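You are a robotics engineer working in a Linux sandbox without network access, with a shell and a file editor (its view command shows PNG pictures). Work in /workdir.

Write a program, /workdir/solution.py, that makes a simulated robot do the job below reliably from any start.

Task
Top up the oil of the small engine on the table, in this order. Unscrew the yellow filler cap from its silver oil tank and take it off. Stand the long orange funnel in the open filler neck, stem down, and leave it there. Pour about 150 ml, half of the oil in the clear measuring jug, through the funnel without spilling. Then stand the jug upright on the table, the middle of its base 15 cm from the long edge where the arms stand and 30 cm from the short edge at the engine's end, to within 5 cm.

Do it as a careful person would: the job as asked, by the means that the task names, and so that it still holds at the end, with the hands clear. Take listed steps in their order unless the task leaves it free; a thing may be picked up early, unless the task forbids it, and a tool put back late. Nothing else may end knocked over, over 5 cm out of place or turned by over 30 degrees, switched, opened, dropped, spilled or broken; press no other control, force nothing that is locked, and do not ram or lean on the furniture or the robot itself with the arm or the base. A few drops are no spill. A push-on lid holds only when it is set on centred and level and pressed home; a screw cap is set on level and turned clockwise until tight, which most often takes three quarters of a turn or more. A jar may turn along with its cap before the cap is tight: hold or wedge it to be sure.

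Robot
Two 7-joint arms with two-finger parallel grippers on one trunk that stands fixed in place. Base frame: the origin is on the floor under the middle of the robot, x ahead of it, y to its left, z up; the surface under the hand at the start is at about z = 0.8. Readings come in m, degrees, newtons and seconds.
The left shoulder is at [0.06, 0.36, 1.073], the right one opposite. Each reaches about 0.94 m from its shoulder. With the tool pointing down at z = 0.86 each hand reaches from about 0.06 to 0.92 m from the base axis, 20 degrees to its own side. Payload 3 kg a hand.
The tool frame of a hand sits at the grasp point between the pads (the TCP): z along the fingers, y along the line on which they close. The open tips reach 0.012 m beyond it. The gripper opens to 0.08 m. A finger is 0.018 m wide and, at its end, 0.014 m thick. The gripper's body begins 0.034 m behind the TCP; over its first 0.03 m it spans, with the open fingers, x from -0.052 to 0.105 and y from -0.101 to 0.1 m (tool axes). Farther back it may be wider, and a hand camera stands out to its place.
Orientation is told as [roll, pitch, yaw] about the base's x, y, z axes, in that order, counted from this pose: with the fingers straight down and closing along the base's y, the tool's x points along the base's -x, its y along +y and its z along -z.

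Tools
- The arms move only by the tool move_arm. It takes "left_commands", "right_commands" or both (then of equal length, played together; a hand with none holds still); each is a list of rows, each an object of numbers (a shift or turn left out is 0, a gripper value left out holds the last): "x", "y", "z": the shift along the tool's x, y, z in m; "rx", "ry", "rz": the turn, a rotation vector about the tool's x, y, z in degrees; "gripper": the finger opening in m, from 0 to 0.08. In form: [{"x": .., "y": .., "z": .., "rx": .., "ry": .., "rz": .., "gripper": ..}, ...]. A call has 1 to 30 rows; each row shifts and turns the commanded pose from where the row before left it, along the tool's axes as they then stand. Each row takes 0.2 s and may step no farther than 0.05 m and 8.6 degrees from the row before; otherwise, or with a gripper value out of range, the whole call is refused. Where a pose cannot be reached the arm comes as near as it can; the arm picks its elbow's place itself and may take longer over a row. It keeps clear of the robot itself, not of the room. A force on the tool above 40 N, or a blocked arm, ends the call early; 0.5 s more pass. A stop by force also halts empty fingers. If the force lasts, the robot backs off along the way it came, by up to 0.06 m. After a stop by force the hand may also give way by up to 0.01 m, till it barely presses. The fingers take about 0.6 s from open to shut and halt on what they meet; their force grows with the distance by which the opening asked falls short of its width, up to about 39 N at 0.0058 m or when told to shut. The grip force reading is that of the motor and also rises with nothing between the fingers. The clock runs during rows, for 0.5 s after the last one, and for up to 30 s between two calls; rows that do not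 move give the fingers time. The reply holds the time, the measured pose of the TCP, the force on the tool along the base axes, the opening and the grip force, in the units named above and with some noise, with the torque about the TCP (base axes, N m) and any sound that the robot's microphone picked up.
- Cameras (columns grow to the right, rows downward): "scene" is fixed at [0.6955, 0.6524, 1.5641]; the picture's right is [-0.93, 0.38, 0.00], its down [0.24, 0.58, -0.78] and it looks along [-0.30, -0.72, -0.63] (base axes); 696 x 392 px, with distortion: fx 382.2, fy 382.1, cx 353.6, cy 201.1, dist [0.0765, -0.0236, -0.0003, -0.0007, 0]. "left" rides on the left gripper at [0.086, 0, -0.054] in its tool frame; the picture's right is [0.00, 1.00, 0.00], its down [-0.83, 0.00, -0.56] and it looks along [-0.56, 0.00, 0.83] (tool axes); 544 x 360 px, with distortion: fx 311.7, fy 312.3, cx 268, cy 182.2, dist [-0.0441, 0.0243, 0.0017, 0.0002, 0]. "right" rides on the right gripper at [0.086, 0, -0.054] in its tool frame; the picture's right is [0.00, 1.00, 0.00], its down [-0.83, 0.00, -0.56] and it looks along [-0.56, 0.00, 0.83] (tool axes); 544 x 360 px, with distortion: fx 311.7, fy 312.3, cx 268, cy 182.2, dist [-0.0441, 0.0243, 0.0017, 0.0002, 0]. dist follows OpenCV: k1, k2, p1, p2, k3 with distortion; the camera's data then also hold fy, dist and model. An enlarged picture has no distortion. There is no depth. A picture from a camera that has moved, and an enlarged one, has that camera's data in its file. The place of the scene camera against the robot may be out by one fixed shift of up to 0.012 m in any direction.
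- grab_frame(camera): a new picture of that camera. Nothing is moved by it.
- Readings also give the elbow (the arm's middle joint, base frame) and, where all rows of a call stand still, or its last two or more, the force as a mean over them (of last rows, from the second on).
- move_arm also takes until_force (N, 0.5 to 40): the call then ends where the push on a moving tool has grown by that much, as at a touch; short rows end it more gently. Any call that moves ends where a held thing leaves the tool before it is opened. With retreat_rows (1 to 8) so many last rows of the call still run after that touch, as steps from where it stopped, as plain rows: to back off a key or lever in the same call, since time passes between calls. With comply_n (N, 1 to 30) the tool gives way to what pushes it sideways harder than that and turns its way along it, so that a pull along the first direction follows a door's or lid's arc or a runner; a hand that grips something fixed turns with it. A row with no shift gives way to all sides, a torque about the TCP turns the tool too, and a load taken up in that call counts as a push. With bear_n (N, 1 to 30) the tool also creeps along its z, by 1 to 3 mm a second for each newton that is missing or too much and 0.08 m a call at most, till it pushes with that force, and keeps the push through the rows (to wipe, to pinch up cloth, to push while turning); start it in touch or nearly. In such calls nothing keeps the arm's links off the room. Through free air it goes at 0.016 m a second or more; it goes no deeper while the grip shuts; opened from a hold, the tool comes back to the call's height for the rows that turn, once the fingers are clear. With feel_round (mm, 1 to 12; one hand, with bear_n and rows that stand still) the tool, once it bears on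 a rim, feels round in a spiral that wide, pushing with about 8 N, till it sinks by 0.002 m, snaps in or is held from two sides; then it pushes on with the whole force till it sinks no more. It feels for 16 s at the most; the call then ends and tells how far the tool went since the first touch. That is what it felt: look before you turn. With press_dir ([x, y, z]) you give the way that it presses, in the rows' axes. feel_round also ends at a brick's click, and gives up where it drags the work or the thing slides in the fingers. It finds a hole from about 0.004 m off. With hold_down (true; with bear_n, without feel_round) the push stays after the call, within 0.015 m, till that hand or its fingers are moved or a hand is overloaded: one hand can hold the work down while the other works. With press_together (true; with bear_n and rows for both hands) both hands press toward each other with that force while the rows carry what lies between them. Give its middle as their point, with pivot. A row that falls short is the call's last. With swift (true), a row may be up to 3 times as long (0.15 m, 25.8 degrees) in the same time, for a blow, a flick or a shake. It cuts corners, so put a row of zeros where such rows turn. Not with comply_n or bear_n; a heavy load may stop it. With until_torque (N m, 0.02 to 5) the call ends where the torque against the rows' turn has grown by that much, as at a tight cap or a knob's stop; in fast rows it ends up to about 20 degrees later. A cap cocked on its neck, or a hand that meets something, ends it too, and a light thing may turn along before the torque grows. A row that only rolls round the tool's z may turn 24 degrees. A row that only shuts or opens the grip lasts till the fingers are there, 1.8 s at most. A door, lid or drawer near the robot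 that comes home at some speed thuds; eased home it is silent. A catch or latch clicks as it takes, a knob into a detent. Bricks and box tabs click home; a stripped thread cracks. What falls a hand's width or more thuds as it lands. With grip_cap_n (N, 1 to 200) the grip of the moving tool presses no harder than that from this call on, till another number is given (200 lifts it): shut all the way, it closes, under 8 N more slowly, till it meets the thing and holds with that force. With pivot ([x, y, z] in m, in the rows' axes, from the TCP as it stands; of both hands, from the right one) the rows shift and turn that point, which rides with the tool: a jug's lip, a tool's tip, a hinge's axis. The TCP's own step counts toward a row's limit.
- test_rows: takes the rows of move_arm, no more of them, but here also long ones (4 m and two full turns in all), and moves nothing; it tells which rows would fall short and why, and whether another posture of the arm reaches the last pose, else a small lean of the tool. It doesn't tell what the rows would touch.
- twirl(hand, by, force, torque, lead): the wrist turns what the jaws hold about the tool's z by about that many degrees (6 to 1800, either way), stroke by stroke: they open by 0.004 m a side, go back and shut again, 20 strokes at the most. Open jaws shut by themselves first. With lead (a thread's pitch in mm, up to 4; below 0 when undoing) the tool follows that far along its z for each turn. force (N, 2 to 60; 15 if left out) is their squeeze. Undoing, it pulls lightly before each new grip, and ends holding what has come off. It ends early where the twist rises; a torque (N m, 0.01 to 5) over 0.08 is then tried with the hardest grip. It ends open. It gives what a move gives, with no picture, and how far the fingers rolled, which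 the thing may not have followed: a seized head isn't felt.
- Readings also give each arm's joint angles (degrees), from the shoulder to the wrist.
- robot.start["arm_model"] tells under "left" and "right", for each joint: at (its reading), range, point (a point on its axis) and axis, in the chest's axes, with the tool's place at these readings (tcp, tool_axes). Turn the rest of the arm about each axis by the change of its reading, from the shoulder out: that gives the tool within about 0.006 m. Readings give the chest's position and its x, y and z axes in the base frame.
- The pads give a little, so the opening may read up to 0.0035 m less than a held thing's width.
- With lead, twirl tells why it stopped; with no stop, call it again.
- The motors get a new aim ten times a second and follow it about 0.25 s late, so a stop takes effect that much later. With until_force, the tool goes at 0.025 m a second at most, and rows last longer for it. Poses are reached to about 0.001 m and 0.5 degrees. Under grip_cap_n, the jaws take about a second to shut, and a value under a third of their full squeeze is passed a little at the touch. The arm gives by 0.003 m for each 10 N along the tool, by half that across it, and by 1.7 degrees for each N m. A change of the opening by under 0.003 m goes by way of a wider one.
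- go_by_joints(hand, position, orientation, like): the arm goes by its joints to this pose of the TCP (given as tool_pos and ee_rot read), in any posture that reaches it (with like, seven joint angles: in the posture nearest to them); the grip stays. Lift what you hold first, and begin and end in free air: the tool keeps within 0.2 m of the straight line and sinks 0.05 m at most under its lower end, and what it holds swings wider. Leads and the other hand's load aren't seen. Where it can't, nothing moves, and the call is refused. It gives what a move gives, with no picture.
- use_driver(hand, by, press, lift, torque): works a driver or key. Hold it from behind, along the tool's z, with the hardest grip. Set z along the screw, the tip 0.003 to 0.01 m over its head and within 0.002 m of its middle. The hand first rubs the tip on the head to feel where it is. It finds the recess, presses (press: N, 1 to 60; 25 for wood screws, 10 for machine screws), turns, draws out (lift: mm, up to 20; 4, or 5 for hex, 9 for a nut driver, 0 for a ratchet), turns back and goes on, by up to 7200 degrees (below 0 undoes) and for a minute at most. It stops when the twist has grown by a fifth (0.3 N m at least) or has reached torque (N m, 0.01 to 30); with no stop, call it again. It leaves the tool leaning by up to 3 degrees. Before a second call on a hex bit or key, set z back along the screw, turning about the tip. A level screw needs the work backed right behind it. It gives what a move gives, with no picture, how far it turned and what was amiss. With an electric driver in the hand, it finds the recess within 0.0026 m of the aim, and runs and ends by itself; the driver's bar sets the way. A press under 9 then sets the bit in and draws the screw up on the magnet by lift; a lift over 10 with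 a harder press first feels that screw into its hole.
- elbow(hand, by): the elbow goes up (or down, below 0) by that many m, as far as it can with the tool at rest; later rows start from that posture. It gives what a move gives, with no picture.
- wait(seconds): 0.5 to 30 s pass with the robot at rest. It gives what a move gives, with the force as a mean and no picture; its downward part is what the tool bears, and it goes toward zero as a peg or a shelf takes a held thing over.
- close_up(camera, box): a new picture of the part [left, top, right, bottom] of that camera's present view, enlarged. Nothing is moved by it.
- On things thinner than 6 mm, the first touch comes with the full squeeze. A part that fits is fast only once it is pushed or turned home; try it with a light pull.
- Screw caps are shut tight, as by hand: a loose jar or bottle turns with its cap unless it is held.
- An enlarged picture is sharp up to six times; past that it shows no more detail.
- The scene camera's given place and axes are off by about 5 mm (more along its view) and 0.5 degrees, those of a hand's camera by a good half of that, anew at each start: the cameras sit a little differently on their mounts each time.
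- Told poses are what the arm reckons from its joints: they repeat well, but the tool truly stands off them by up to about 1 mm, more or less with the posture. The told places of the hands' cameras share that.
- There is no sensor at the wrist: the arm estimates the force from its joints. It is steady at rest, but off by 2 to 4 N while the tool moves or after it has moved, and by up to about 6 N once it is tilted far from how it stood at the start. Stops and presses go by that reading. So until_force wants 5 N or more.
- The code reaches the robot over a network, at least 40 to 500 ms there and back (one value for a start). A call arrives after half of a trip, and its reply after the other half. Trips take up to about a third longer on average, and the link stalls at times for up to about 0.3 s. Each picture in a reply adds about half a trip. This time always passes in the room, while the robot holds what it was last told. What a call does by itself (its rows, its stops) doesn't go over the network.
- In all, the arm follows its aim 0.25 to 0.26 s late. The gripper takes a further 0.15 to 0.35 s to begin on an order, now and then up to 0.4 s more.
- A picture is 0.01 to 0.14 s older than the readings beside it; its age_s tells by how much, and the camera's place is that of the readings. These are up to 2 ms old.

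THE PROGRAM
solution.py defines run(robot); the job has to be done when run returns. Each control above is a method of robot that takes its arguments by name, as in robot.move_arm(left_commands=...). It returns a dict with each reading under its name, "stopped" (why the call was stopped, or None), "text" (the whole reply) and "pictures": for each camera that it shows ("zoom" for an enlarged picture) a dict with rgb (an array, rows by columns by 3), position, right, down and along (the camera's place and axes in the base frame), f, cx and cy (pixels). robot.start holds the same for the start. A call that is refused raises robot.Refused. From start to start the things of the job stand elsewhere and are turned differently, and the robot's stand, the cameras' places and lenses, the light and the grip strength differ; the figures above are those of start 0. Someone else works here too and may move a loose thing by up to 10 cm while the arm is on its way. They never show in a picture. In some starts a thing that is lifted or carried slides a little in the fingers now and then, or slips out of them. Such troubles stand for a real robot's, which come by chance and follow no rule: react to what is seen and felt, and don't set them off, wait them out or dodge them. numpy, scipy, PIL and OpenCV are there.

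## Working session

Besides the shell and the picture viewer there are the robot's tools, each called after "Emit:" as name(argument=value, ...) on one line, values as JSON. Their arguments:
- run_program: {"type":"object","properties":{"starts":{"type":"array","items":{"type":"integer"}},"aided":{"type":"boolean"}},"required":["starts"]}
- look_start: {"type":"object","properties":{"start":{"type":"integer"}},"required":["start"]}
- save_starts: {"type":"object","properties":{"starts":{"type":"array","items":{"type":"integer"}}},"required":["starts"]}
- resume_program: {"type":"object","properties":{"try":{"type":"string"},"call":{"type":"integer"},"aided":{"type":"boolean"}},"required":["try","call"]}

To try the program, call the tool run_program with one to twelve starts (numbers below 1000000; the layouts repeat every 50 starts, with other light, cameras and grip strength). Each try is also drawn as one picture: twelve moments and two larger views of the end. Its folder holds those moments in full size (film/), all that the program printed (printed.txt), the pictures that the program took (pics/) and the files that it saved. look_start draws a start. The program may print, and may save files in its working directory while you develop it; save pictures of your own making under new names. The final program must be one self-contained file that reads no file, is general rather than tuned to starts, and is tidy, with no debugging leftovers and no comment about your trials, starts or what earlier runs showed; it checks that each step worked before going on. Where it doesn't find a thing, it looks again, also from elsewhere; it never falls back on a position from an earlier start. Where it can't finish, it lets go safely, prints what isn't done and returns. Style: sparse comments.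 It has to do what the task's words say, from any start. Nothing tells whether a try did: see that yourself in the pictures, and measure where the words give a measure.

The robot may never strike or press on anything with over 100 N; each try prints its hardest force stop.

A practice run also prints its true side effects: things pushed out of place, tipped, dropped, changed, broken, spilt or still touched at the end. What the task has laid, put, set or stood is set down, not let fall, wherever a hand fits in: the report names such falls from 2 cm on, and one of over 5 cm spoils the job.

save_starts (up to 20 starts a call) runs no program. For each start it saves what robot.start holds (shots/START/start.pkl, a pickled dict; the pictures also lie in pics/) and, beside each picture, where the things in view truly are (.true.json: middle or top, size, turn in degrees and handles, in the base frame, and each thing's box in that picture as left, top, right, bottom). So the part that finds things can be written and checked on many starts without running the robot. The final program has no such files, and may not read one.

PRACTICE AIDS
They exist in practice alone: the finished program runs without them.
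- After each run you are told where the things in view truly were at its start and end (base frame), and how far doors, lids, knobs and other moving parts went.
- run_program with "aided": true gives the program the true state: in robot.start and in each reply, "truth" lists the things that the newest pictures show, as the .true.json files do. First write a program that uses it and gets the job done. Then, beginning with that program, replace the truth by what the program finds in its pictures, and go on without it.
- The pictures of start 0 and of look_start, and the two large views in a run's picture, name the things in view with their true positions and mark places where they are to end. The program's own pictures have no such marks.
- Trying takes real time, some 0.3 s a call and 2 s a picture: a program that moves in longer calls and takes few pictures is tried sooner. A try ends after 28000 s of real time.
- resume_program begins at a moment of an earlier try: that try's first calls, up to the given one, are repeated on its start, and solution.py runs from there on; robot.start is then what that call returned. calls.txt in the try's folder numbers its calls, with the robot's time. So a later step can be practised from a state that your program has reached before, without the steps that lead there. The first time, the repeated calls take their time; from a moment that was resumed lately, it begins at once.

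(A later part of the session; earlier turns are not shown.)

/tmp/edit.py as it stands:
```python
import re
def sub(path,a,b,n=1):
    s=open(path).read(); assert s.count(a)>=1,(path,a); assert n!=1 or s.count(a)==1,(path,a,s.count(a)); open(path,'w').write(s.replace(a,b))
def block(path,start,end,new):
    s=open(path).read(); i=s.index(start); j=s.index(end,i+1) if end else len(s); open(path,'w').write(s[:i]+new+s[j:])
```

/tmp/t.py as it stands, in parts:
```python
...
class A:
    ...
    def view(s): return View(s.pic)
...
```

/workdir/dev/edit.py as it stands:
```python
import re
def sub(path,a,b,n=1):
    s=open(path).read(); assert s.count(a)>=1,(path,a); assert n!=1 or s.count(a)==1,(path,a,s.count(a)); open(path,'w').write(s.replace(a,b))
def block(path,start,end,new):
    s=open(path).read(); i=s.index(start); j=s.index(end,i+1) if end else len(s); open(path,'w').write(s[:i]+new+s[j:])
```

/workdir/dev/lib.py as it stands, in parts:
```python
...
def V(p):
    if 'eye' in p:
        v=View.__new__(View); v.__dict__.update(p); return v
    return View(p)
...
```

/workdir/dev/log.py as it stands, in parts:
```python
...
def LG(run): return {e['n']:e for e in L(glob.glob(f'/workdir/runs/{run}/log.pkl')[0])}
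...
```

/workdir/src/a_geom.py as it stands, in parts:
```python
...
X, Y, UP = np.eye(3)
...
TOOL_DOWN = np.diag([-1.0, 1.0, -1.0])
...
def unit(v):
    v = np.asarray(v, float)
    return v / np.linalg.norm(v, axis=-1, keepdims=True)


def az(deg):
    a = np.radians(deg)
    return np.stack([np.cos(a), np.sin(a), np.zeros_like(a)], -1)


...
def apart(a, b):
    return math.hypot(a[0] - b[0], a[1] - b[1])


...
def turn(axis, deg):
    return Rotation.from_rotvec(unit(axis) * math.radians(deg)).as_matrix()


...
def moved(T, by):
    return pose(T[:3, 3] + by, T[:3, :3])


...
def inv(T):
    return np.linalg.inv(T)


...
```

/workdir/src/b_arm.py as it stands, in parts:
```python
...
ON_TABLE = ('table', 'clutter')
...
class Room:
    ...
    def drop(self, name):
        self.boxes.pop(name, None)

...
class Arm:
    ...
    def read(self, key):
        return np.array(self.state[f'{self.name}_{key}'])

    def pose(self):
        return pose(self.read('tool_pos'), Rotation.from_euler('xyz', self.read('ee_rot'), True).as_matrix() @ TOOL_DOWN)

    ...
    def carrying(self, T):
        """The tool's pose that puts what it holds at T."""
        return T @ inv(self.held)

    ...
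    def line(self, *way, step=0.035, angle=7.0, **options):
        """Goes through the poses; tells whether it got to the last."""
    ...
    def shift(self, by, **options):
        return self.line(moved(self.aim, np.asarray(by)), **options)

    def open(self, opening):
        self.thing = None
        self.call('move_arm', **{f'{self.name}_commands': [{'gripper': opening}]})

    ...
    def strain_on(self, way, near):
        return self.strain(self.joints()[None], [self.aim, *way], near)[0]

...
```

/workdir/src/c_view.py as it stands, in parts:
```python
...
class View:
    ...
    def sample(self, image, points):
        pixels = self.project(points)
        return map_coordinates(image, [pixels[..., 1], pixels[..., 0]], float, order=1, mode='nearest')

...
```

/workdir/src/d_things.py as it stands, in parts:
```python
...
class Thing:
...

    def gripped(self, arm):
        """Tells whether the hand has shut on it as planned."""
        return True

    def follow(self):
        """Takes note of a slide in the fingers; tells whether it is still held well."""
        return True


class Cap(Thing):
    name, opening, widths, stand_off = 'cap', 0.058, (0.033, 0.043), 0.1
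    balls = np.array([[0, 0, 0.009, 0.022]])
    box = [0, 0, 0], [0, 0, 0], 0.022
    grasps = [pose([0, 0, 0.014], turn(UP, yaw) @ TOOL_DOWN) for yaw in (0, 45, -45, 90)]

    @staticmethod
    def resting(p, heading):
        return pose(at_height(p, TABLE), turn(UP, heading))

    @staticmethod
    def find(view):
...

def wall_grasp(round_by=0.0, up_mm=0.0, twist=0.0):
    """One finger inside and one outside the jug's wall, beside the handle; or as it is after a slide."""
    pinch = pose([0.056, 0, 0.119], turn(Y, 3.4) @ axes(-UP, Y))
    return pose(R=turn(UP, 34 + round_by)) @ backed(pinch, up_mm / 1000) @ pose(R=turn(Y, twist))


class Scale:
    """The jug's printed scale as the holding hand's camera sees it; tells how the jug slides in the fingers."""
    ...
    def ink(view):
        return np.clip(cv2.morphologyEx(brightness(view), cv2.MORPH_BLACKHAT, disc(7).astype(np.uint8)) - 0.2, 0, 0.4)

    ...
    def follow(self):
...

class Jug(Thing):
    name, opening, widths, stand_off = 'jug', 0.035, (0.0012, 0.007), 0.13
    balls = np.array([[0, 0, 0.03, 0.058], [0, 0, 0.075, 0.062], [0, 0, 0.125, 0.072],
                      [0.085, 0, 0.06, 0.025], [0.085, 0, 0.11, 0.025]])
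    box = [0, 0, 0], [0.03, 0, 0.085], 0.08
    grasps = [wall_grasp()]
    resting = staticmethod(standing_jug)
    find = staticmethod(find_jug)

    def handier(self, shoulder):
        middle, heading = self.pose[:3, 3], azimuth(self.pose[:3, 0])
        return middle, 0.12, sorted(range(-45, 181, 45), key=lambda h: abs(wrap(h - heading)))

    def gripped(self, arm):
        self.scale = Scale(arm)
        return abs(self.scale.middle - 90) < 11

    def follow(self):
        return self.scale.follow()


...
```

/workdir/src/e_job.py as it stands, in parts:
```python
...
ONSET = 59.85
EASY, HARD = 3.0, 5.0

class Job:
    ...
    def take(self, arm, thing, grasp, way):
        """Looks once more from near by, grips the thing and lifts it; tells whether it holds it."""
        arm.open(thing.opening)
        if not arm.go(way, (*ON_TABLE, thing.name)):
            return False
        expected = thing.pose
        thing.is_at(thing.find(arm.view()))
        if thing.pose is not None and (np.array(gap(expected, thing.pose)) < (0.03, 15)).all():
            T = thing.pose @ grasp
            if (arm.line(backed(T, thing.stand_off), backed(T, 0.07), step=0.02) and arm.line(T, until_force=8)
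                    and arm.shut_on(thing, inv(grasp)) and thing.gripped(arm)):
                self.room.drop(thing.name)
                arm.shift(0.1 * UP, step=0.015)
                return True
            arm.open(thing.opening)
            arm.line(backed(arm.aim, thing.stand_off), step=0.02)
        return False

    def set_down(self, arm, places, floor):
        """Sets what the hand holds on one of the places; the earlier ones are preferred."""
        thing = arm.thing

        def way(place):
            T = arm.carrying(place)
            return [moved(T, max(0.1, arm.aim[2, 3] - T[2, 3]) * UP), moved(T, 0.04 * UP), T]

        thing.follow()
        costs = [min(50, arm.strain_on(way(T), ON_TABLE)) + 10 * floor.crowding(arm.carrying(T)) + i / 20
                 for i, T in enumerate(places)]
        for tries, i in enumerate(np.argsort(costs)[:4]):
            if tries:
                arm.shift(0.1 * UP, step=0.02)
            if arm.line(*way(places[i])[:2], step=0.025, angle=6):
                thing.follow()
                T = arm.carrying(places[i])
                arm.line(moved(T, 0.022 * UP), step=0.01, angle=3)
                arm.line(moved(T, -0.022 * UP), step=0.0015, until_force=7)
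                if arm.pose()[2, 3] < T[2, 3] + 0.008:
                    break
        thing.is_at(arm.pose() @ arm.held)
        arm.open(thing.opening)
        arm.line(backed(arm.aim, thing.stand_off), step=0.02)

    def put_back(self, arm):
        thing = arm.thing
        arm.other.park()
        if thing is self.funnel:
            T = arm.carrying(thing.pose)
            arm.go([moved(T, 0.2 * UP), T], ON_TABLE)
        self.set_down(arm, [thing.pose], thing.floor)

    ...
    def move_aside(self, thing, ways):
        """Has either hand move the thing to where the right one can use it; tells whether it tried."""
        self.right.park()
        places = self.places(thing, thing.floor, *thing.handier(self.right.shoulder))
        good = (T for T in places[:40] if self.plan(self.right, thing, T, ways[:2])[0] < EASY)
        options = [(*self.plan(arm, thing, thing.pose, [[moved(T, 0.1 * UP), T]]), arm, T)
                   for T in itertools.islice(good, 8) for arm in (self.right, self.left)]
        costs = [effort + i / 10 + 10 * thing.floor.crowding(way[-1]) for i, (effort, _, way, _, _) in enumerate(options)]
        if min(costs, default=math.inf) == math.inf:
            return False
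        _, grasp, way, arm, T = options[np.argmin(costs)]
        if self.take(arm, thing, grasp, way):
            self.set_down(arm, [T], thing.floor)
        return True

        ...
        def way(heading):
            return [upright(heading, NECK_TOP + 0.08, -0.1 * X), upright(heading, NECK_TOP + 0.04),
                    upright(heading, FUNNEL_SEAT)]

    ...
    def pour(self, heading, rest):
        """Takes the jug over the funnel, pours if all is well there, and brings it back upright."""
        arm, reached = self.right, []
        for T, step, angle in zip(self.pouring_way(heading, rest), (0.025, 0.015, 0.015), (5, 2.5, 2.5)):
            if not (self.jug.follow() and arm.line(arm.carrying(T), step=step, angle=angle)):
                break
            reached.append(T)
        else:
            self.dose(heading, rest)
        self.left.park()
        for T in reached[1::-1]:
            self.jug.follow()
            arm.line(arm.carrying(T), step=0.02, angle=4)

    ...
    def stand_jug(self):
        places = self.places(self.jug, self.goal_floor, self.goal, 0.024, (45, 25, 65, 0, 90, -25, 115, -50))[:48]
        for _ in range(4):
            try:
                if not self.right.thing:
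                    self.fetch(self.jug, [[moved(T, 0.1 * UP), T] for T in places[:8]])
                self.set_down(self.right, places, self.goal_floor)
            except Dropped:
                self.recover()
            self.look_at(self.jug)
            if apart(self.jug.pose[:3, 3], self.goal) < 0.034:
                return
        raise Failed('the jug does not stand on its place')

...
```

Emit:
run_program(starts=[161,150,110,111], aided=true)

```text
start 161: the program ran to its end; ended at 571 s after 364 calls; force stops 0; side effects: something was spilt; picture: runs/024_start161/film.png
truly, at the start (base frame, m): engine oil sump middle [0.71, -0.27, 0.94], turned -90.0 degrees; long funnel middle [0.634, 0.142, 0.824], turned 118.0 degrees; oil filler neck top [0.75, -0.27, 0.947], turned -90.0 degrees; measuring jug middle [0.312, -0.038, 0.872], turned 94.0 degrees; table front strip top [0.355, 0.25, 0.8], turned -90.0 degrees; air filter latch middle [0.837, -0.478, 1.131], turned to 0.0 degrees (shut 0.0, open 90.0); throttle lever middle [0.848, -0.347, 1.127], turned to -0.0 degrees (shut 0.0, open 40.0); short tape strip middle [0.587, 0.24, 0.868], turned -93.0 degrees; long tape strip middle [0.638, 0.248, 0.868], turned -93.0 degrees; kinked tape strip middle [0.662, 0.238, 0.867], turned -93.0 degrees; air filter lid middle [0.881, -0.438, 1.118], turned to -0.0 degrees (shut 0.0, open 105.0); oil filler cap middle [0.75, -0.27, 1.021], turned -90.0 degrees; sooty spark plug middle [0.849, -0.27, 1.15], turned -90.0 degrees; release button middle [0.702, -0.505, 0.928], slid to -0.0 (shut 0.0, open 0.004); choke lever middle [0.848, -0.366, 1.047], turned to -0.0 degrees (shut 0.0, open 40.0); taped engine oil bottle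 middle [0.646, 0.267, 0.835], turned -93.0 degrees
truly, at the end (base frame, m): engine oil sump middle [0.71, -0.27, 0.94], turned -90.0 degrees; long funnel middle [0.634, 0.142, 0.824], turned 118.0 degrees; oil filler neck top [0.75, -0.27, 0.947], turned -90.0 degrees; measuring jug middle [0.311, -0.038, 0.872], turned 94.0 degrees; table front strip top [0.355, 0.25, 0.8], turned -90.0 degrees; oil type note middle [0.561, 0.166, 0.8], its own corners [[0.539, 0.214, 0.8], [0.538, 0.118, 0.802], [0.583, 0.117, 0.8], [0.584, 0.213, 0.8]], 100% lying open; short tape strip middle [0.587, 0.24, 0.868], turned -93.0 degrees; long tape strip middle [0.638, 0.248, 0.868], turned -93.0 degrees
truly, parts that move: air filter latch turns from 0 (shut) to 90 (open) degrees: 0 at the start, 0 to 0 on the way, 0 at the end; throttle lever turns from 0 (shut) to 40 (open) degrees: -0 at the start, -0 to -0 on the way, -0 at the end; air filter lid turns from 0 (shut) to 105 (open) degrees: -0 at the start, -0 to -0 on the way, -0 at the end; release button slides from 0 (shut) to 4 (open) mm: -0 at the start, -0 to -0 on the way, -0 at the end; choke lever turns from 0 (shut) to 40 (open) degrees: -0 at the start, -0 to -0 on the way, -0 at the end
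14 5; 21 10; 34 25; 36 4; 49 17; 55 12; 57 13;

start 150: the program ran to its end; ended at 568 s after 372 calls; force stops 0; side effects: none; picture: runs/024_start150/film.png
truly, at the start (base frame, m): engine oil sump middle [0.66, -0.17, 0.94], turned -90.0 degrees; long funnel middle [0.584, 0.243, 0.824], turned 118.0 degrees; oil filler neck top [0.7, -0.17, 0.947], turned -90.0 degrees; measuring jug middle [0.332, 0.111, 0.872], turned 122.0 degrees; table front strip top [0.305, 0.35, 0.8], turned -90.0 degrees; air filter latch middle [0.788, -0.378, 1.131], turned to 0.0 degrees (shut 0.0, open 90.0); throttle lever middle [0.798, -0.247, 1.127], turned to -0.0 degrees (shut 0.0, open 40.0); sooty spark plug middle [0.799, -0.17, 1.15], turned -90.0 degrees; air filter lid middle [0.831, -0.338, 1.118], turned to -0.0 degrees (shut 0.0, open 105.0); oil filler cap middle [0.7, -0.17, 1.021], turned -90.0 degrees; choke lever middle [0.798, -0.265, 1.047], turned to -0.0 degrees (shut 0.0, open 40.0); release button middle [0.653, -0.405, 0.928], slid to -0.0 (shut 0.0, open 0.004); oil drain valve middle [0.608, -0.216, 0.894], turned to 0.0 degrees (shut 0.0, open 90.0); used oil filter middle [0.705, -0.275, 0.896], turned -90.0 degrees; battery master switch middle [0.649, -0.351, 0.865], turned to 0.0 degrees (shut 0.0, open 90.0)
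truly, at the end (base frame, m): engine oil sump middle [0.66, -0.17, 0.94], turned -90.0 degrees; long funnel middle [0.584, 0.243, 0.824], turned 118.0 degrees; oil filler neck top [0.7, -0.17, 0.947], turned -90.0 degrees; measuring jug middle [0.333, 0.111, 0.872], turned 122.0 degrees; table front strip top [0.305, 0.35, 0.8], turned -90.0 degrees; oil type note middle [0.511, 0.266, 0.8], its own corners [[0.489, 0.314, 0.8], [0.488, 0.218, 0.802], [0.533, 0.218, 0.8], [0.534, 0.313, 0.8]], 100% lying open; short tape strip middle [0.537, 0.34, 0.868], turned -93.0 degrees; long tape strip middle [0.588, 0.348, 0.868], turned -93.0 degrees; taped engine oil bottle middle [0.595, 0.367, 0.835], turned -93.0 degrees; kinked tape strip middle [0.612, 0.338, 0.867], turned -93.0 degrees
truly, parts that move: air filter latch turns from 0 (shut) to 90 (open) degrees: 0 at the start, 0 to 0 on the way, 0 at the end; throttle lever turns from 0 (shut) to 40 (open) degrees: -0 at the start, -0 to -0 on the way, -0 at the end; air filter lid turns from 0 (shut) to 105 (open) degrees: -0 at the start, -0 to -0 on the way, -0 at the end; choke lever turns from 0 (shut) to 40 (open) degrees: -0 at the start, -0 to -0 on the way, -0 at the end; release button slides from 0 (shut) to 4 (open) mm: -0 at the start, -0 to -0 on the way, -0 at the end; oil drain valve turns from 0 (shut) to 90 (open) degrees: 0 at the start, 0 to 0 on the way, 0 at the end; battery master switch turns from 0 (shut) to 90 (open) degrees: 0 at the start, 0 to 0 on the way, 0 at the end
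5 14; 13 7; 50 7; 58 19;

start 110: the program ran to its end; ended at 479 s after 351 calls; force stops 0; side effects: spilled 3 ml or g; something was spilt; picture: runs/024_start110/film.png
truly, at the start (base frame, m): engine oil sump middle [0.66, -0.27, 0.94], turned -90.0 degrees; long funnel middle [0.584, 0.143, 0.824], turned 118.0 degrees; oil filler neck top [0.7, -0.27, 0.947], turned -90.0 degrees; measuring jug middle [0.25, -0.016, 0.872], turned 164.0 degrees; table front strip top [0.305, 0.25, 0.8], turned -90.0 degrees; sooty spark plug middle [0.799, -0.27, 1.15], turned -90.0 degrees; throttle lever middle [0.798, -0.347, 1.127], turned to -0.0 degrees (shut 0.0, open 40.0); oil filler cap middle [0.7, -0.27, 1.021], turned -90.0 degrees; air filter latch middle [0.788, -0.478, 1.131], turned to 0.0 degrees (shut 0.0, open 90.0); air filter lid middle [0.831, -0.438, 1.118], turned to -0.0 degrees (shut 0.0, open 105.0); choke lever middle [0.798, -0.365, 1.047], turned to -0.0 degrees (shut 0.0, open 40.0)
truly, at the end (base frame, m): engine oil sump middle [0.66, -0.27, 0.94], turned -90.0 degrees; long funnel middle [0.584, 0.143, 0.824], turned 118.0 degrees; oil filler neck top [0.7, -0.27, 0.947], turned -90.0 degrees; measuring jug middle [0.25, -0.016, 0.872], turned 164.0 degrees; table front strip top [0.305, 0.25, 0.8], turned -90.0 degrees; oil type note middle [0.511, 0.166, 0.8], its own corners [[0.489, 0.214, 0.8], [0.488, 0.118, 0.802], [0.533, 0.118, 0.8], [0.534, 0.213, 0.8]], 100% lying open; short tape strip middle [0.537, 0.24, 0.868], turned -93.0 degrees
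truly, parts that move: throttle lever turns from 0 (shut) to 40 (open) degrees: -0 at the start, -0 to -0 on the way, -0 at the end; air filter latch turns from 0 (shut) to 90 (open) degrees: 0 at the start, 0 to 0 on the way, 0 at the end; air filter lid turns from 0 (shut) to 105 (open) degrees: -0 at the start, -0 to -0 on the way, -0 at the end; choke lever turns from 0 (shut) to 40 (open) degrees: -0 at the start, -0 to -0 on the way, -0 at the end
6 6; 22 5; 23 7; 29 10; 32 21; 34 5; 55 6;

start 111: the program ran to its end; ended at 368 s after 244 calls; force stops 0; side effects: spilled 8 ml or g; something was spilt; picture: runs/024_start111/film.png
truly, at the start (base frame, m): engine oil sump middle [0.71, -0.27, 0.94], turned -90.0 degrees; long funnel middle [0.634, 0.143, 0.824], turned 118.0 degrees; oil filler neck top [0.75, -0.27, 0.947], turned -90.0 degrees; measuring jug middle [0.312, -0.038, 0.872], turned 94.0 degrees; table front strip top [0.355, 0.25, 0.8], turned -90.0 degrees
truly, at the end (base frame, m): engine oil sump middle [0.71, -0.27, 0.94], turned -90.0 degrees; long funnel middle [0.634, 0.143, 0.824], turned 118.0 degrees; oil filler neck top [0.75, -0.27, 0.947], turned -90.0 degrees; measuring jug middle [0.311, -0.039, 0.872], turned 96.0 degrees; table front strip top [0.355, 0.25, 0.8], turned -90.0 degrees; oil type note middle [0.561, 0.166, 0.8], its own corners [[0.539, 0.214, 0.8], [0.538, 0.118, 0.802], [0.583, 0.118, 0.8], [0.584, 0.213, 0.8]], 100% lying open; short tape strip middle [0.587, 0.24, 0.868], turned -93.0 degrees; long tape strip middle [0.638, 0.248, 0.868], turned -93.0 degrees
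7 17; 8 10; 16 9; 23 8; 24 12; 26 13; 37 12;
```

```bash
cd /workdir && python3 - <<'EOF'
exec(open('/workdir/dev/edit.py').read())
C,Dd,E='/workdir/src/c_view.py','/workdir/src/d_things.py','/workdir/src/e_job.py'
sub(Dd,"pinch = pose([0.056, 0, 0.119],","pinch = pose([0.0557, 0, 0.114],")
sub(Dd,'''    def gripped(self, arm):
        """Tells''','''    def lifts(self):
        """Ways up from where it rests, the best first."""
        return [[moved(self.pose, 0.1 * UP)]]

    def gripped(self, arm):
        """Tells''')
sub(Dd,'''    def gripped(self, arm):
        self.scale''','''    def lifts(self):
        """Leaning onto the outer finger, its own weight wedges it between the pads."""
        edge = self.pose @ pose(0.05 * az(GRIP_ANGLE))
        leaning = [edge @ pose(R=turn(az(GRIP_ANGLE + 90), lean)) @ inv(edge) @ self.pose for lean in (22, 12, 0)]
        return [[moved(T, 0.015 * UP), moved(T, 0.1 * UP)] for T in leaning]

    def gripped(self, arm):
        self.scale''')
sub(Dd,"turn(UP, 34 + round_by)","turn(UP, GRIP_ANGLE + round_by)")
sub(Dd,"def wall_grasp(","GRIP_ANGLE = 34\n\n\ndef wall_grasp(")
block(Dd,'''    def follow(self):
        now, slide''','class Jug(Thing)','''    def follow(self):
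        now = self.ink(self.arm.view())
        slides = np.array(list(itertools.product(range(-9, 10, 3), range(-3, 43, 3), range(-15, 16, 3))))
        nearby = np.array(list(itertools.product(range(-2, 3), repeat=3)))
        for blur, finer in ((6, 1.2), (3, 0.4), (1.5, 0)):
            wanted = self.sample(cv2.GaussianBlur(self.first, (0, 0), blur), [np.zeros(3)])[0]
            seen = self.sample(cv2.GaussianBlur(now, (0, 0), blur), slides)
            match = unit(seen - seen.mean(1, keepdims=True) + 1e-9) @ unit(wanted - wanted.mean() + 1e-9)
            slide = slides[match.argmax()]
            slides = slide + finer * nearby
        if match.max() > 0.45 and np.abs(slide - self.slide).max() > 0.7:
            self.slide, self.arm.held = slide, inv(wall_grasp(*slide))
        return match.max() > 0.45 and np.abs(slide).max() < 12


''')
sub(E,'''                self.room.drop(thing.name)
                arm.shift(0.1 * UP, step=0.015)
                return True
''','''                return self.lift(arm, way[3:])
''')
sub(E,'''    def set_down(self, arm, places, floor):''','''    def lift(self, arm, onward):
        """A thing that has slid too far in the fingers is put back."""
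        thing = arm.thing
        self.room.drop(thing.name)
        lifts = [[arm.carrying(T) for T in lift] for lift in thing.lifts()]
        strains = [min(50, arm.strain_on(lift + onward, ON_TABLE)) + 1.5 * i for i, lift in enumerate(lifts)]
        arm.line(*lifts[np.argmin(strains) if min(strains) < 50 else -1], step=0.015)
        if not thing.follow():
            self.put_back(arm)
        return arm.thing is not None

    def set_down(self, arm, places, floor):''')
sub(E,"return [moved(T, max(0.1, arm.aim[2, 3] - T[2, 3]) * UP), moved(T, 0.04 * UP), T]","""height = max(min(0.1, 0.04 + apart(arm.aim[:3, 3], T[:3, 3])), arm.aim[2, 3] - T[2, 3])
            return [moved(T, height * UP), moved(T, 0.04 * UP), T]""")
sub(E,"EASY, HARD = 3.0, 5.0","EASY, HARD = 4.0, 5.0")
sub(E,"ways[:2])[0] < EASY)","ways[:2])[0] < EASY - 1)")
sub(E,'''            if not (self.jug.follow() and arm.line(arm.carrying(T), step=step, angle=angle)):
                break
            reached.append(T)
''','''            if not arm.line(arm.carrying(T), step=step, angle=angle):
                break
            reached.append(T)
            if not self.jug.follow():
                break
''')
sub(E,"self.goal, 0.024,","self.goal, 0.016,")
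EOF
cat > dev/s1.py <<'EOF'
exec(open('/workdir/dev/log.py').read())
wg=wall_grasp
def wall_grasp(a=0,b=0,c=0): return wg(a,b+5,c)
class A: pass
for r,pairs in (('014_start100',[(107,109),(107,116),(133,135),(133,138),(153,155),(153,159)]),('014_start110',[(109,111),(109,114),(129,135),(129,141),(129,150)])):
    g=LG(r)
    for a,b in pairs:
        arm=A(); s=g[a]['st']; T=pose(s['right_tool_pos'],Rotation.from_euler('xyz',s['right_ee_rot'],True).as_matrix()@TOOL_DOWN)
        arm.lens=V(g[a]['pic']); arm.mount=inv(T)@arm.lens.pose; arm.view=lambda:V(g[a]['pic']); S=Scale(arm); arm.view=lambda:V(g[b]['pic'])
        t=time.time(); ok=S.follow(); now=S.ink(arm.view()); w=S.sample(cv2.GaussianBlur(S.first,(0,0),1.5),[np.zeros(3)])[0]; n=S.sample(cv2.GaussianBlur(now,(0,0),1.5),[S.slide])[0]
        print(r,a,b,ok,S.slide,round(np.corrcoef(w,n)[0,1],2),round(time.time()-t,1))
EOF
python3 dev/s1.py
```

```text
014_start100 107 109 False [ 0.8 30.8 -0.8] 0.91 1.2
014_start100 107 116 False [ 3.4 45.2  0.4] 0.56 0.7
014_start100 133 135 False [-1.4 26.2 -0.8] 0.89 0.7
014_start100 133 138 False [-1.  33.4 -1.2] 0.86 0.7
014_start100 153 155 True [0. 0. 0.] 0.97 0.7
014_start100 153 159 True [-0.8  0.4 -0.8] 0.97 0.8
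014_start110 109 111 False [-1.6 16.4 -2.6] 0.91 0.8
014_start110 109 114 False [-2.  16.4 -2.2] 0.91 0.7
014_start110 129 135 True [ 0.4  1.2 -0.4] 0.94 1.1
014_start110 129 141 True [-2.2  1.6 -1.6] 0.94 0.7
014_start110 129 150 True [-2.2  1.6 -1.6] 0.93 0.8
```

```bash
cd /workdir && ls && cat build.sh && wc -l src/*.py dev/*.py && cat src/a_geom.py src/b_arm.py
```

```text
__pycache__
build.sh
dev
pics
runs
shots
solution.py
src
start0
view
#!/bin/bash
# usage: build.sh final | dev NOFLOW PEEK
cd /workdir
cat src/[a-z]_*.py > solution.py
if [ "$1" = dev ]; then sed -e "s/__NOFLOW__/$2/; s/__PEEK__/$3/; s/__SAVE__/1/" dev/hooks.py >> solution.py; fi
python3 -m py_compile solution.py && wc -l solution.py
   106 src/a_geom.py
   296 src/b_arm.py
   317 src/c_view.py
   170 src/d_things.py
   481 src/e_job.py
    40 dev/base.py
    22 dev/e1.py
    20 dev/e2.py
    16 dev/e3.py
    22 dev/e4.py
    25 dev/e5.py
    26 dev/e6.py
    36 dev/e7.py
    22 dev/e8.py
     5 dev/edit.py
    19 dev/f1.py
    25 dev/fake.py
    90 dev/hooks.py
    39 dev/kin.py
    19 dev/lib.py
    24 dev/log.py
    31 dev/m1.py
     1 dev/model.py
    10 dev/mont.py
    23 dev/off.py
    11 dev/s1.py
    21 dev/score.py
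    39 dev/smoke.py
    30 dev/study1.py
    22 dev/study2.py
    13 dev/summ.py
    32 dev/t1.py
    16 dev/x1.py
    39 dev/x2.py
    38 dev/x3.py
    43 dev/x4.py
    43 dev/x5.py
    43 dev/x6.py
  2275 total
"""Top up a small engine's oil: cap off, funnel in, pour 150 ml, stand the jug on its place."""
import itertools
import math
import warnings

import cv2
import numpy as np
from scipy.ndimage import map_coordinates
from scipy.spatial.transform import Rotation

X, Y, UP = np.eye(3)
TABLE = 0.8
TOOL_DOWN = np.diag([-1.0, 1.0, -1.0])


class Failed(Exception):
    """A step that cannot be finished."""


class Dropped(Exception):
    """What a hand held has left it."""


# ---------------------------------------------------------------- geometry

def unit(v):
    v = np.asarray(v, float)
    return v / np.linalg.norm(v, axis=-1, keepdims=True)


def az(deg):
    a = np.radians(deg)
    return np.stack([np.cos(a), np.sin(a), np.zeros_like(a)], -1)


def azimuth(v):
    return math.degrees(math.atan2(v[1], v[0]))


def wrap(deg):
    return (deg + 180) % 360 - 180


def at_height(p, z):
    return np.array([p[0], p[1], z])


def apart(a, b):
    return math.hypot(a[0] - b[0], a[1] - b[1])


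def pose(p=(0, 0, 0), R=np.eye(3)):
    T = np.eye(4)
    T[:3, :3], T[:3, 3] = R, p
    return T


def turn(axis, deg):
    return Rotation.from_rotvec(unit(axis) * math.radians(deg)).as_matrix()


def turn_onto(a, b):
    return Rotation.align_vectors([b], [a])[0].as_matrix()


def axes(z, x):
    z = unit(z)
    x = unit(x - z * (x @ z))
    return np.column_stack([x, np.cross(z, x), z])


def moved(T, by):
    return pose(T[:3, 3] + by, T[:3, :3])


def backed(T, distance):
    return moved(T, -distance * T[:3, 2])


def apply(T, points):
    return np.asarray(points) @ T[:3, :3].T + T[:3, 3]


def inv(T):
    return np.linalg.inv(T)


def gap(A, B):
    """Distance (m) and angle (degrees) between two poses."""
    angle = Rotation.from_matrix(A[:3, :3].T @ B[:3, :3]).magnitude()
    return np.linalg.norm(A[:3, 3] - B[:3, 3]), math.degrees(angle)


def between(way, step, angle):
    """The poses along a way, its first left out, no farther apart than step and angle."""
    out = []
    for A, B in zip(way, way[1:]):
        distance, degrees = gap(A, B)
        n = max(1, math.ceil(max(distance / step, degrees / angle) - 1e-6))
        spin = Rotation.from_matrix(A[:3, :3].T @ B[:3, :3]).as_rotvec()
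        for f in np.arange(1, n + 1) / n:
            out.append(pose(A[:3, 3] + f * (B[:3, 3] - A[:3, 3]),
                            A[:3, :3] @ Rotation.from_rotvec(f * spin).as_matrix()))
    return out


# ---------------------------------------------------------------- arms

# Balls (x, y, z, radius) round the hand, in the tool frame.
HAND_BALLS = np.array([
    [0, 0.04, -0.01, 0.02], [0, -0.04, -0.01, 0.02], [0, 0.068, -0.065, 0.042],
    [0, -0.068, -0.065, 0.042], [0, 0, -0.08, 0.055], [0.09, 0, -0.065, 0.032],
    [0, 0, -0.14, 0.06], [0, 0, -0.22, 0.065]])
LINK_RADII = np.array([0.072, 0.072, 0.066, 0.066, 0.072, 0.066, 0.05, 0.06, 0.06])
LINKS = len(LINK_RADII)
ON_TABLE = ('table', 'clutter')
AT_ENGINE = ('engine', 'tank', 'neck')


class Chain:
    """Kinematics of one arm, for many postures (radians) at once."""

    def __init__(self, model, chest):
        self.at = np.radians(model['at'])
        self.low, self.high = np.radians(model['range']).T + np.radians([[3], [-3]])
        self.low[3] = math.radians(31)  # keeps the elbow short of full stretch
        self.points = apply(chest, model['point'])
        self.axes = unit(model['axis']) @ chest[:3, :3].T
        self.tool = chest @ pose(model['tcp'], Rotation.from_matrix(np.array(model['tool_axes']).T).as_matrix())
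        self.cross = np.array([np.cross(np.eye(3), a) for a in self.axes])

    def forward(self, q):
        d = (q - self.at)[..., None, None]
        spins = np.eye(3) + np.sin(d) * self.cross + (1 - np.cos(d)) * (self.cross @ self.cross)
        R, t = np.tile(np.eye(3), (len(q), 1, 1)), np.zeros((len(q), 3))
        points, directions = np.empty((2, len(q), 7, 3))
        for i in range(7):
            points[:, i], directions[:, i] = R @ self.points[i] + t, R @ self.axes[i]
            R = R @ spins[:, i]
            t = points[:, i] - R @ self.points[i]
        return R @ self.tool[:3, 3] + t, R @ self.tool[:3, :3], points, directions

    def solve(self, T, q, steps):
        middle, half = (self.low + self.high) / 2, (self.high - self.low) / 2
        for i in range(steps + 1):
            q = np.clip(q, self.low, self.high)
            p, R, points, directions = self.forward(q)
            spin = Rotation.from_matrix(T[:3, :3] @ R.transpose(0, 2, 1)).as_rotvec()
            error = np.hstack([T[:3, 3] - p, 0.3 * spin])
            size = np.linalg.norm(error, axis=1)
            if i == steps:
                return q, size < 1.5e-3
            Jt = np.concatenate([np.cross(directions, p[:, None] - points), 0.3 * directions], 2)
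            J = Jt.transpose(0, 2, 1)
            back = Jt @ np.linalg.inv(J @ Jt + (2e-5 + 0.02 * size ** 2)[:, None, None] * np.eye(6))
            pull = -0.08 * (i < 0.6 * steps - 1) * ((q - middle) / half)[..., None] ** 7
            dq = (back @ (error[..., None] - J @ pull) + pull)[..., 0]
            q = q + dq / np.maximum(1, 2 * np.abs(dq).max(1, keepdims=True))

    def balls(self, q, hand):
        p, R, points, directions = self.forward(q)
        shoulder, elbow, wrist = points[:, 1], points[:, 3], points[:, 5]
        hinge, bulge = directions[:, 3], directions[:, 5]
        links = [shoulder + f * (elbow - shoulder) + out * hinge for f, out in ((0.33, 0), (0.66, 0), (1, 0.04), (1, -0.04))]
        links += [elbow + f * (wrist - elbow) + out * bulge
                  for f, out in ((0.25, 0), (0.5, 0.03), (0.75, 0.07), (1, 0), (1, 0.078))]
        centres = np.concatenate([np.stack(links, 1), hand[:, :3] @ R.transpose(0, 2, 1) + p[:, None]], 1)
        return centres, np.r_[LINK_RADII, hand[:, 3]]


class Room:
    """What the arms keep clear of: named rounded boxes."""

    def __init__(self):
        self.boxes = {}
        self.put('table', pose(), [-2, -2, 0], [2, 2, TABLE])
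        self.put('post', pose(), [-0.06, 0, 0], [0, 0, 2], 0.035)
        self.put('clutter', pose(), [0.3, -2, 0], [2, 2, TABLE + 0.08])

    def put(self, name, frame, low, high, radius=0.0):
        low, high = np.array(low, float), np.array(high, float)
        self.boxes[name] = inv(frame @ pose((low + high) / 2)), (high - low) / 2, radius

    def drop(self, name):
        self.boxes.pop(name, None)

    def distance(self, points, without=()):
        out = np.full(points.shape[:-1], 1.0)
        for name, (to_box, half, radius) in self.boxes.items():
            if name not in without:
                d = np.abs(apply(to_box, points)) - half
                out = np.minimum(out, np.linalg.norm(np.maximum(d, 0), axis=-1) + np.minimum(d.max(-1), 0) - radius)
        return out


class Arm:
    def __init__(self, robot, state, room, name):
        self.robot, self.state, self.room, self.name = robot, state, room, name
        self.side = 1 if name == 'left' else -1
        self.chain = Chain(state['arm_model'][name], pose(state['chest position'], np.array(state['chest axes']).T))
        self.shoulder = self.chain.points[1]
        self.aim = self.pose()
        self.mount = inv(self.aim) @ View(state['pictures'][name]).pose
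        self.lens = View(state['pictures'][name])
        self.other = None
        self.thing, self.held, self.width = None, None, 0.0
        self.random = np.random.default_rng(0)

    def read(self, key):
        return np.array(self.state[f'{self.name}_{key}'])

    def pose(self):
        return pose(self.read('tool_pos'), Rotation.from_euler('xyz', self.read('ee_rot'), True).as_matrix() @ TOOL_DOWN)

    def joints(self):
        return np.radians(self.read('joint angles'))

    def call(self, control, **arguments):
        reply = getattr(self.robot, control)(**arguments)
        self.state.update(reply)
        if self.thing and self.read('opening') < 0.4 * self.width:
            self.aim = self.pose()
            raise Dropped
        return not reply['stopped']

    def hand(self):
        """Balls round the hand and what it holds."""
        if not self.thing:
            return HAND_BALLS
        return np.vstack([HAND_BALLS, np.c_[apply(self.held, self.thing.balls[:, :3]), self.thing.balls[:, 3]]])

    def carrying(self, T):
        """The tool's pose that puts what it holds at T."""
        return T @ inv(self.held)

    # Straight moves. Rows are steps from the commanded pose, which self.aim follows.

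    def rows(self, poses):
        out = []
        for A, B in zip([self.aim] + poses, poses):
            step = inv(A) @ B
            values = np.r_[step[:3, 3], Rotation.from_matrix(step[:3, :3]).as_rotvec(degrees=True)]
            out.append(dict(zip(('x', 'y', 'z', 'rx', 'ry', 'rz'), map(float, values))))
        return out

    def line(self, *way, step=0.035, angle=7.0, **options):
        """Goes through the poses; tells whether it got to the last."""
        poses = between([self.aim, *way], step, angle)
        size = math.ceil(len(poses) / math.ceil(len(poses) / 30))
        for i in range(0, len(poses), size):
            part = poses[i:i + size]
            done = self.call('move_arm', **{f'{self.name}_commands': self.rows(part)}, **options)
            now = self.pose()
            distance, degrees = gap(now, part[-1])
            if not done or distance > 0.008 or degrees > 4:
                fine = between([self.aim, *part], 0.0005, 0.5)
                nearest = min(fine, key=lambda T: np.abs(T - now)[:3].dot([0.1, 0.1, 0.1, 1]).sum())
                self.aim = nearest if not done and gap(now, nearest)[0] < 0.005 else now
                return False
            self.aim = part[-1]
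        return True

    def shift(self, by, **options):
        return self.line(moved(self.aim, np.asarray(by)), **options)

    def open(self, opening):
        self.thing = None
        self.call('move_arm', **{f'{self.name}_commands': [{'gripper': opening}]})

    def shut_on(self, thing, held):
        """Tells whether the fingers stopped at the thing's width."""
        self.open(0.0)
        self.width, self.held = float(self.read('opening')), held
        if thing.widths[0] < self.width < thing.widths[1]:
            self.thing = thing
        return self.thing is not None

    # Free moves, by the joints.

    def clearance(self, q, hand, near=()):
        """Room left round each ball in the postures q; the hand may come near the named things."""
        centres, radii = self.chain.balls(q, hand)
        theirs, their_radii = self.other.chain.balls(self.other.joints()[None], self.other.hand())
        to_arm = (np.linalg.norm(centres[:, :, None] - theirs[0], axis=-1) - their_radii).min(-1) - 0.01
        to_room = np.hstack([self.room.distance(centres[:, :LINKS]), self.room.distance(centres[:, LINKS:], near)])
        return np.minimum(to_arm, to_room) - radii

    def strain(self, q, way, near):
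        """How hard it is to go on straight along the way from each of the postures q."""
        chain = self.chain
        elbow = chain.forward(q)[2][:, 3]
        room, margin = self.clearance(q, HAND_BALLS, near).min(1), np.minimum(q - chain.low, chain.high - q)
        through = np.ones(len(q), bool)
        for T in between(way, 0.04, 10):
            after, good = chain.solve(T, q, 4)
            through &= good & (np.abs(after - q).max(1) < 0.6)
            if not through.any():
                break
            q = after
            room = np.minimum(room, self.clearance(q, HAND_BALLS, near).min(1))
            margin = np.minimum(margin, np.minimum(q - chain.low, chain.high - q))
        cost = (12 * np.maximum(0, 0.3 - margin).sum(1) + 60 * np.maximum(0, 0.05 - room)
                + 15 * np.maximum(0, self.shoulder[2] + 0.17 - elbow[:, 2]))
        return np.where(through & (room > 0.008), cost, math.inf)

    def strain_on(self, way, near):
        return self.strain(self.joints()[None], [self.aim, *way], near)[0]

    def postures(self, way, near=()):
        """Postures at the way's first pose that get through the rest of it: (cost, joints), best first."""
        chain, now = self.chain, self.joints()
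        if max(np.linalg.norm(apply(T, [0, 0, -0.207]) - self.shoulder) for T in way) > 0.81:
            return []
        seeds = now + self.random.normal(size=(48, 7)) * np.linspace(0, 1.2, 48)[:, None]
        seeds[1::2, 6] = self.random.uniform(chain.low[6], chain.high[6], 24)
        q, good = chain.solve(way[0], seeds, 30)
        if not good.any():
            return []
        q = q[good]
        cost = self.strain(q, way, near) + 0.15 * np.abs(q - now).sum(1)
        return [(cost[i], q[i]) for i in np.argsort(cost) if cost[i] < math.inf]

    def effort(self, way, near=()):
        found = self.postures(way, near)
        return found[0][0] if found else math.inf

    def passable(self, a, b):
        room = self.clearance(np.linspace(a, b, 3 + int(np.abs(b - a).max() / 0.06)), self.hand())
        return (room > np.minimum(0.035, np.minimum(room[0], room[-1])) - 0.004).all()

    def route(self, goal):
        now = self.joints()
        if self.passable(now, goal):
            return [goal]
        stops = (now + goal) / 2 + self.random.normal(size=(200, 7)) * self.random.uniform(0.1, 0.7, (200, 1))
        stops = np.clip(stops, self.chain.low, self.chain.high)
        stops = stops[self.clearance(stops, self.hand()).min(1) > 0.045]
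        length = np.linalg.norm(stops - now, axis=1) + np.linalg.norm(stops - goal, axis=1)
        for stop in stops[np.argsort(length)[:60]]:
            if self.passable(now, stop) and self.passable(stop, goal):
                return [stop, goal]
        return None

    def swing(self, goal, T=None):
        """One joint move, halved until the tool stays near its straight line."""
        now = self.joints()
        p, R, _, _ = self.chain.forward(np.linspace(now, goal, 13))
        stray = np.linalg.norm(p - np.linspace(p[0], p[-1], 13), axis=1).max()
        if stray > 0.16 or p[:, 2].min() < min(p[0, 2], p[-1, 2]) - 0.035:
            return self.swing((now + goal) / 2) and self.swing(goal, T)
        T = pose(p[-1], R[-1]) if T is None else T
        with warnings.catch_warnings():
            warnings.simplefilter('ignore')
            angles = Rotation.from_matrix(T[:3, :3] @ TOOL_DOWN).as_euler('xyz', degrees=True)
        try:
            done = self.call('go_by_joints', hand=self.name, position=T[:3, 3].tolist(),
                             orientation=angles.tolist(), like=np.degrees(goal).tolist())
        except self.robot.Refused:
            return False
        done = done and gap(self.pose(), T)[0] < 0.008
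        self.aim = T if done else self.pose()
        return done

    def go(self, way, near=()):
        """Goes to the way's first pose, in a posture that suits the rest of it."""
        for _, q in self.postures(way, near)[:5]:
            stops = self.route(q)
            if stops and all(self.swing(s, way[0] if s is q else None) for s in stops):
                return True
        return False

    def park(self):
        T = pose([0.3, 0.55 * self.side, 1.3], TOOL_DOWN)
        return gap(self.aim, T)[0] < 0.01 or self.go([T])

    # The hand's camera.

    def eye_pose(self, eye, target, down):
        along = unit(target - eye)
        return pose(eye, axes(along, np.cross(down, along))) @ inv(self.mount)

    def look_from(self, eyes, target, downs):
        """Points the camera at the target from the place that comes easiest; earlier ones are preferred."""
        poses = [self.eye_pose(eye, target, down) for eye in eyes for down in downs]
        efforts = [self.effort([T]) + i / len(poses) for i, T in enumerate(poses)]
        return any(self.go([poses[i]]) for i in np.argsort(efforts)[:3] if efforts[i] < math.inf)

    def view(self):
        return View(self.robot.grab_frame(camera=self.name)['pictures'][self.name])

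    def zoom(self, target, span):
        """An enlarged picture, about span metres high at the target."""
        local = apply(inv(self.pose() @ self.mount), target)
        u, v = self.lens.project(apply(self.lens.pose, local))
        h, w = self.lens.rgb.shape[:2]
        high = float(np.clip(span * self.lens.f[1] / local[2], h / 6, h - 2)) / 2
        wide = high * w / h
        u, v = np.clip(u, wide, w - wide), np.clip(v, high, h - high)
        box = [int(u - wide), int(v - high), int(u + wide), int(v + high)]
        return View(self.robot.close_up(camera=self.name, box=box)['pictures']['zoom'])
```

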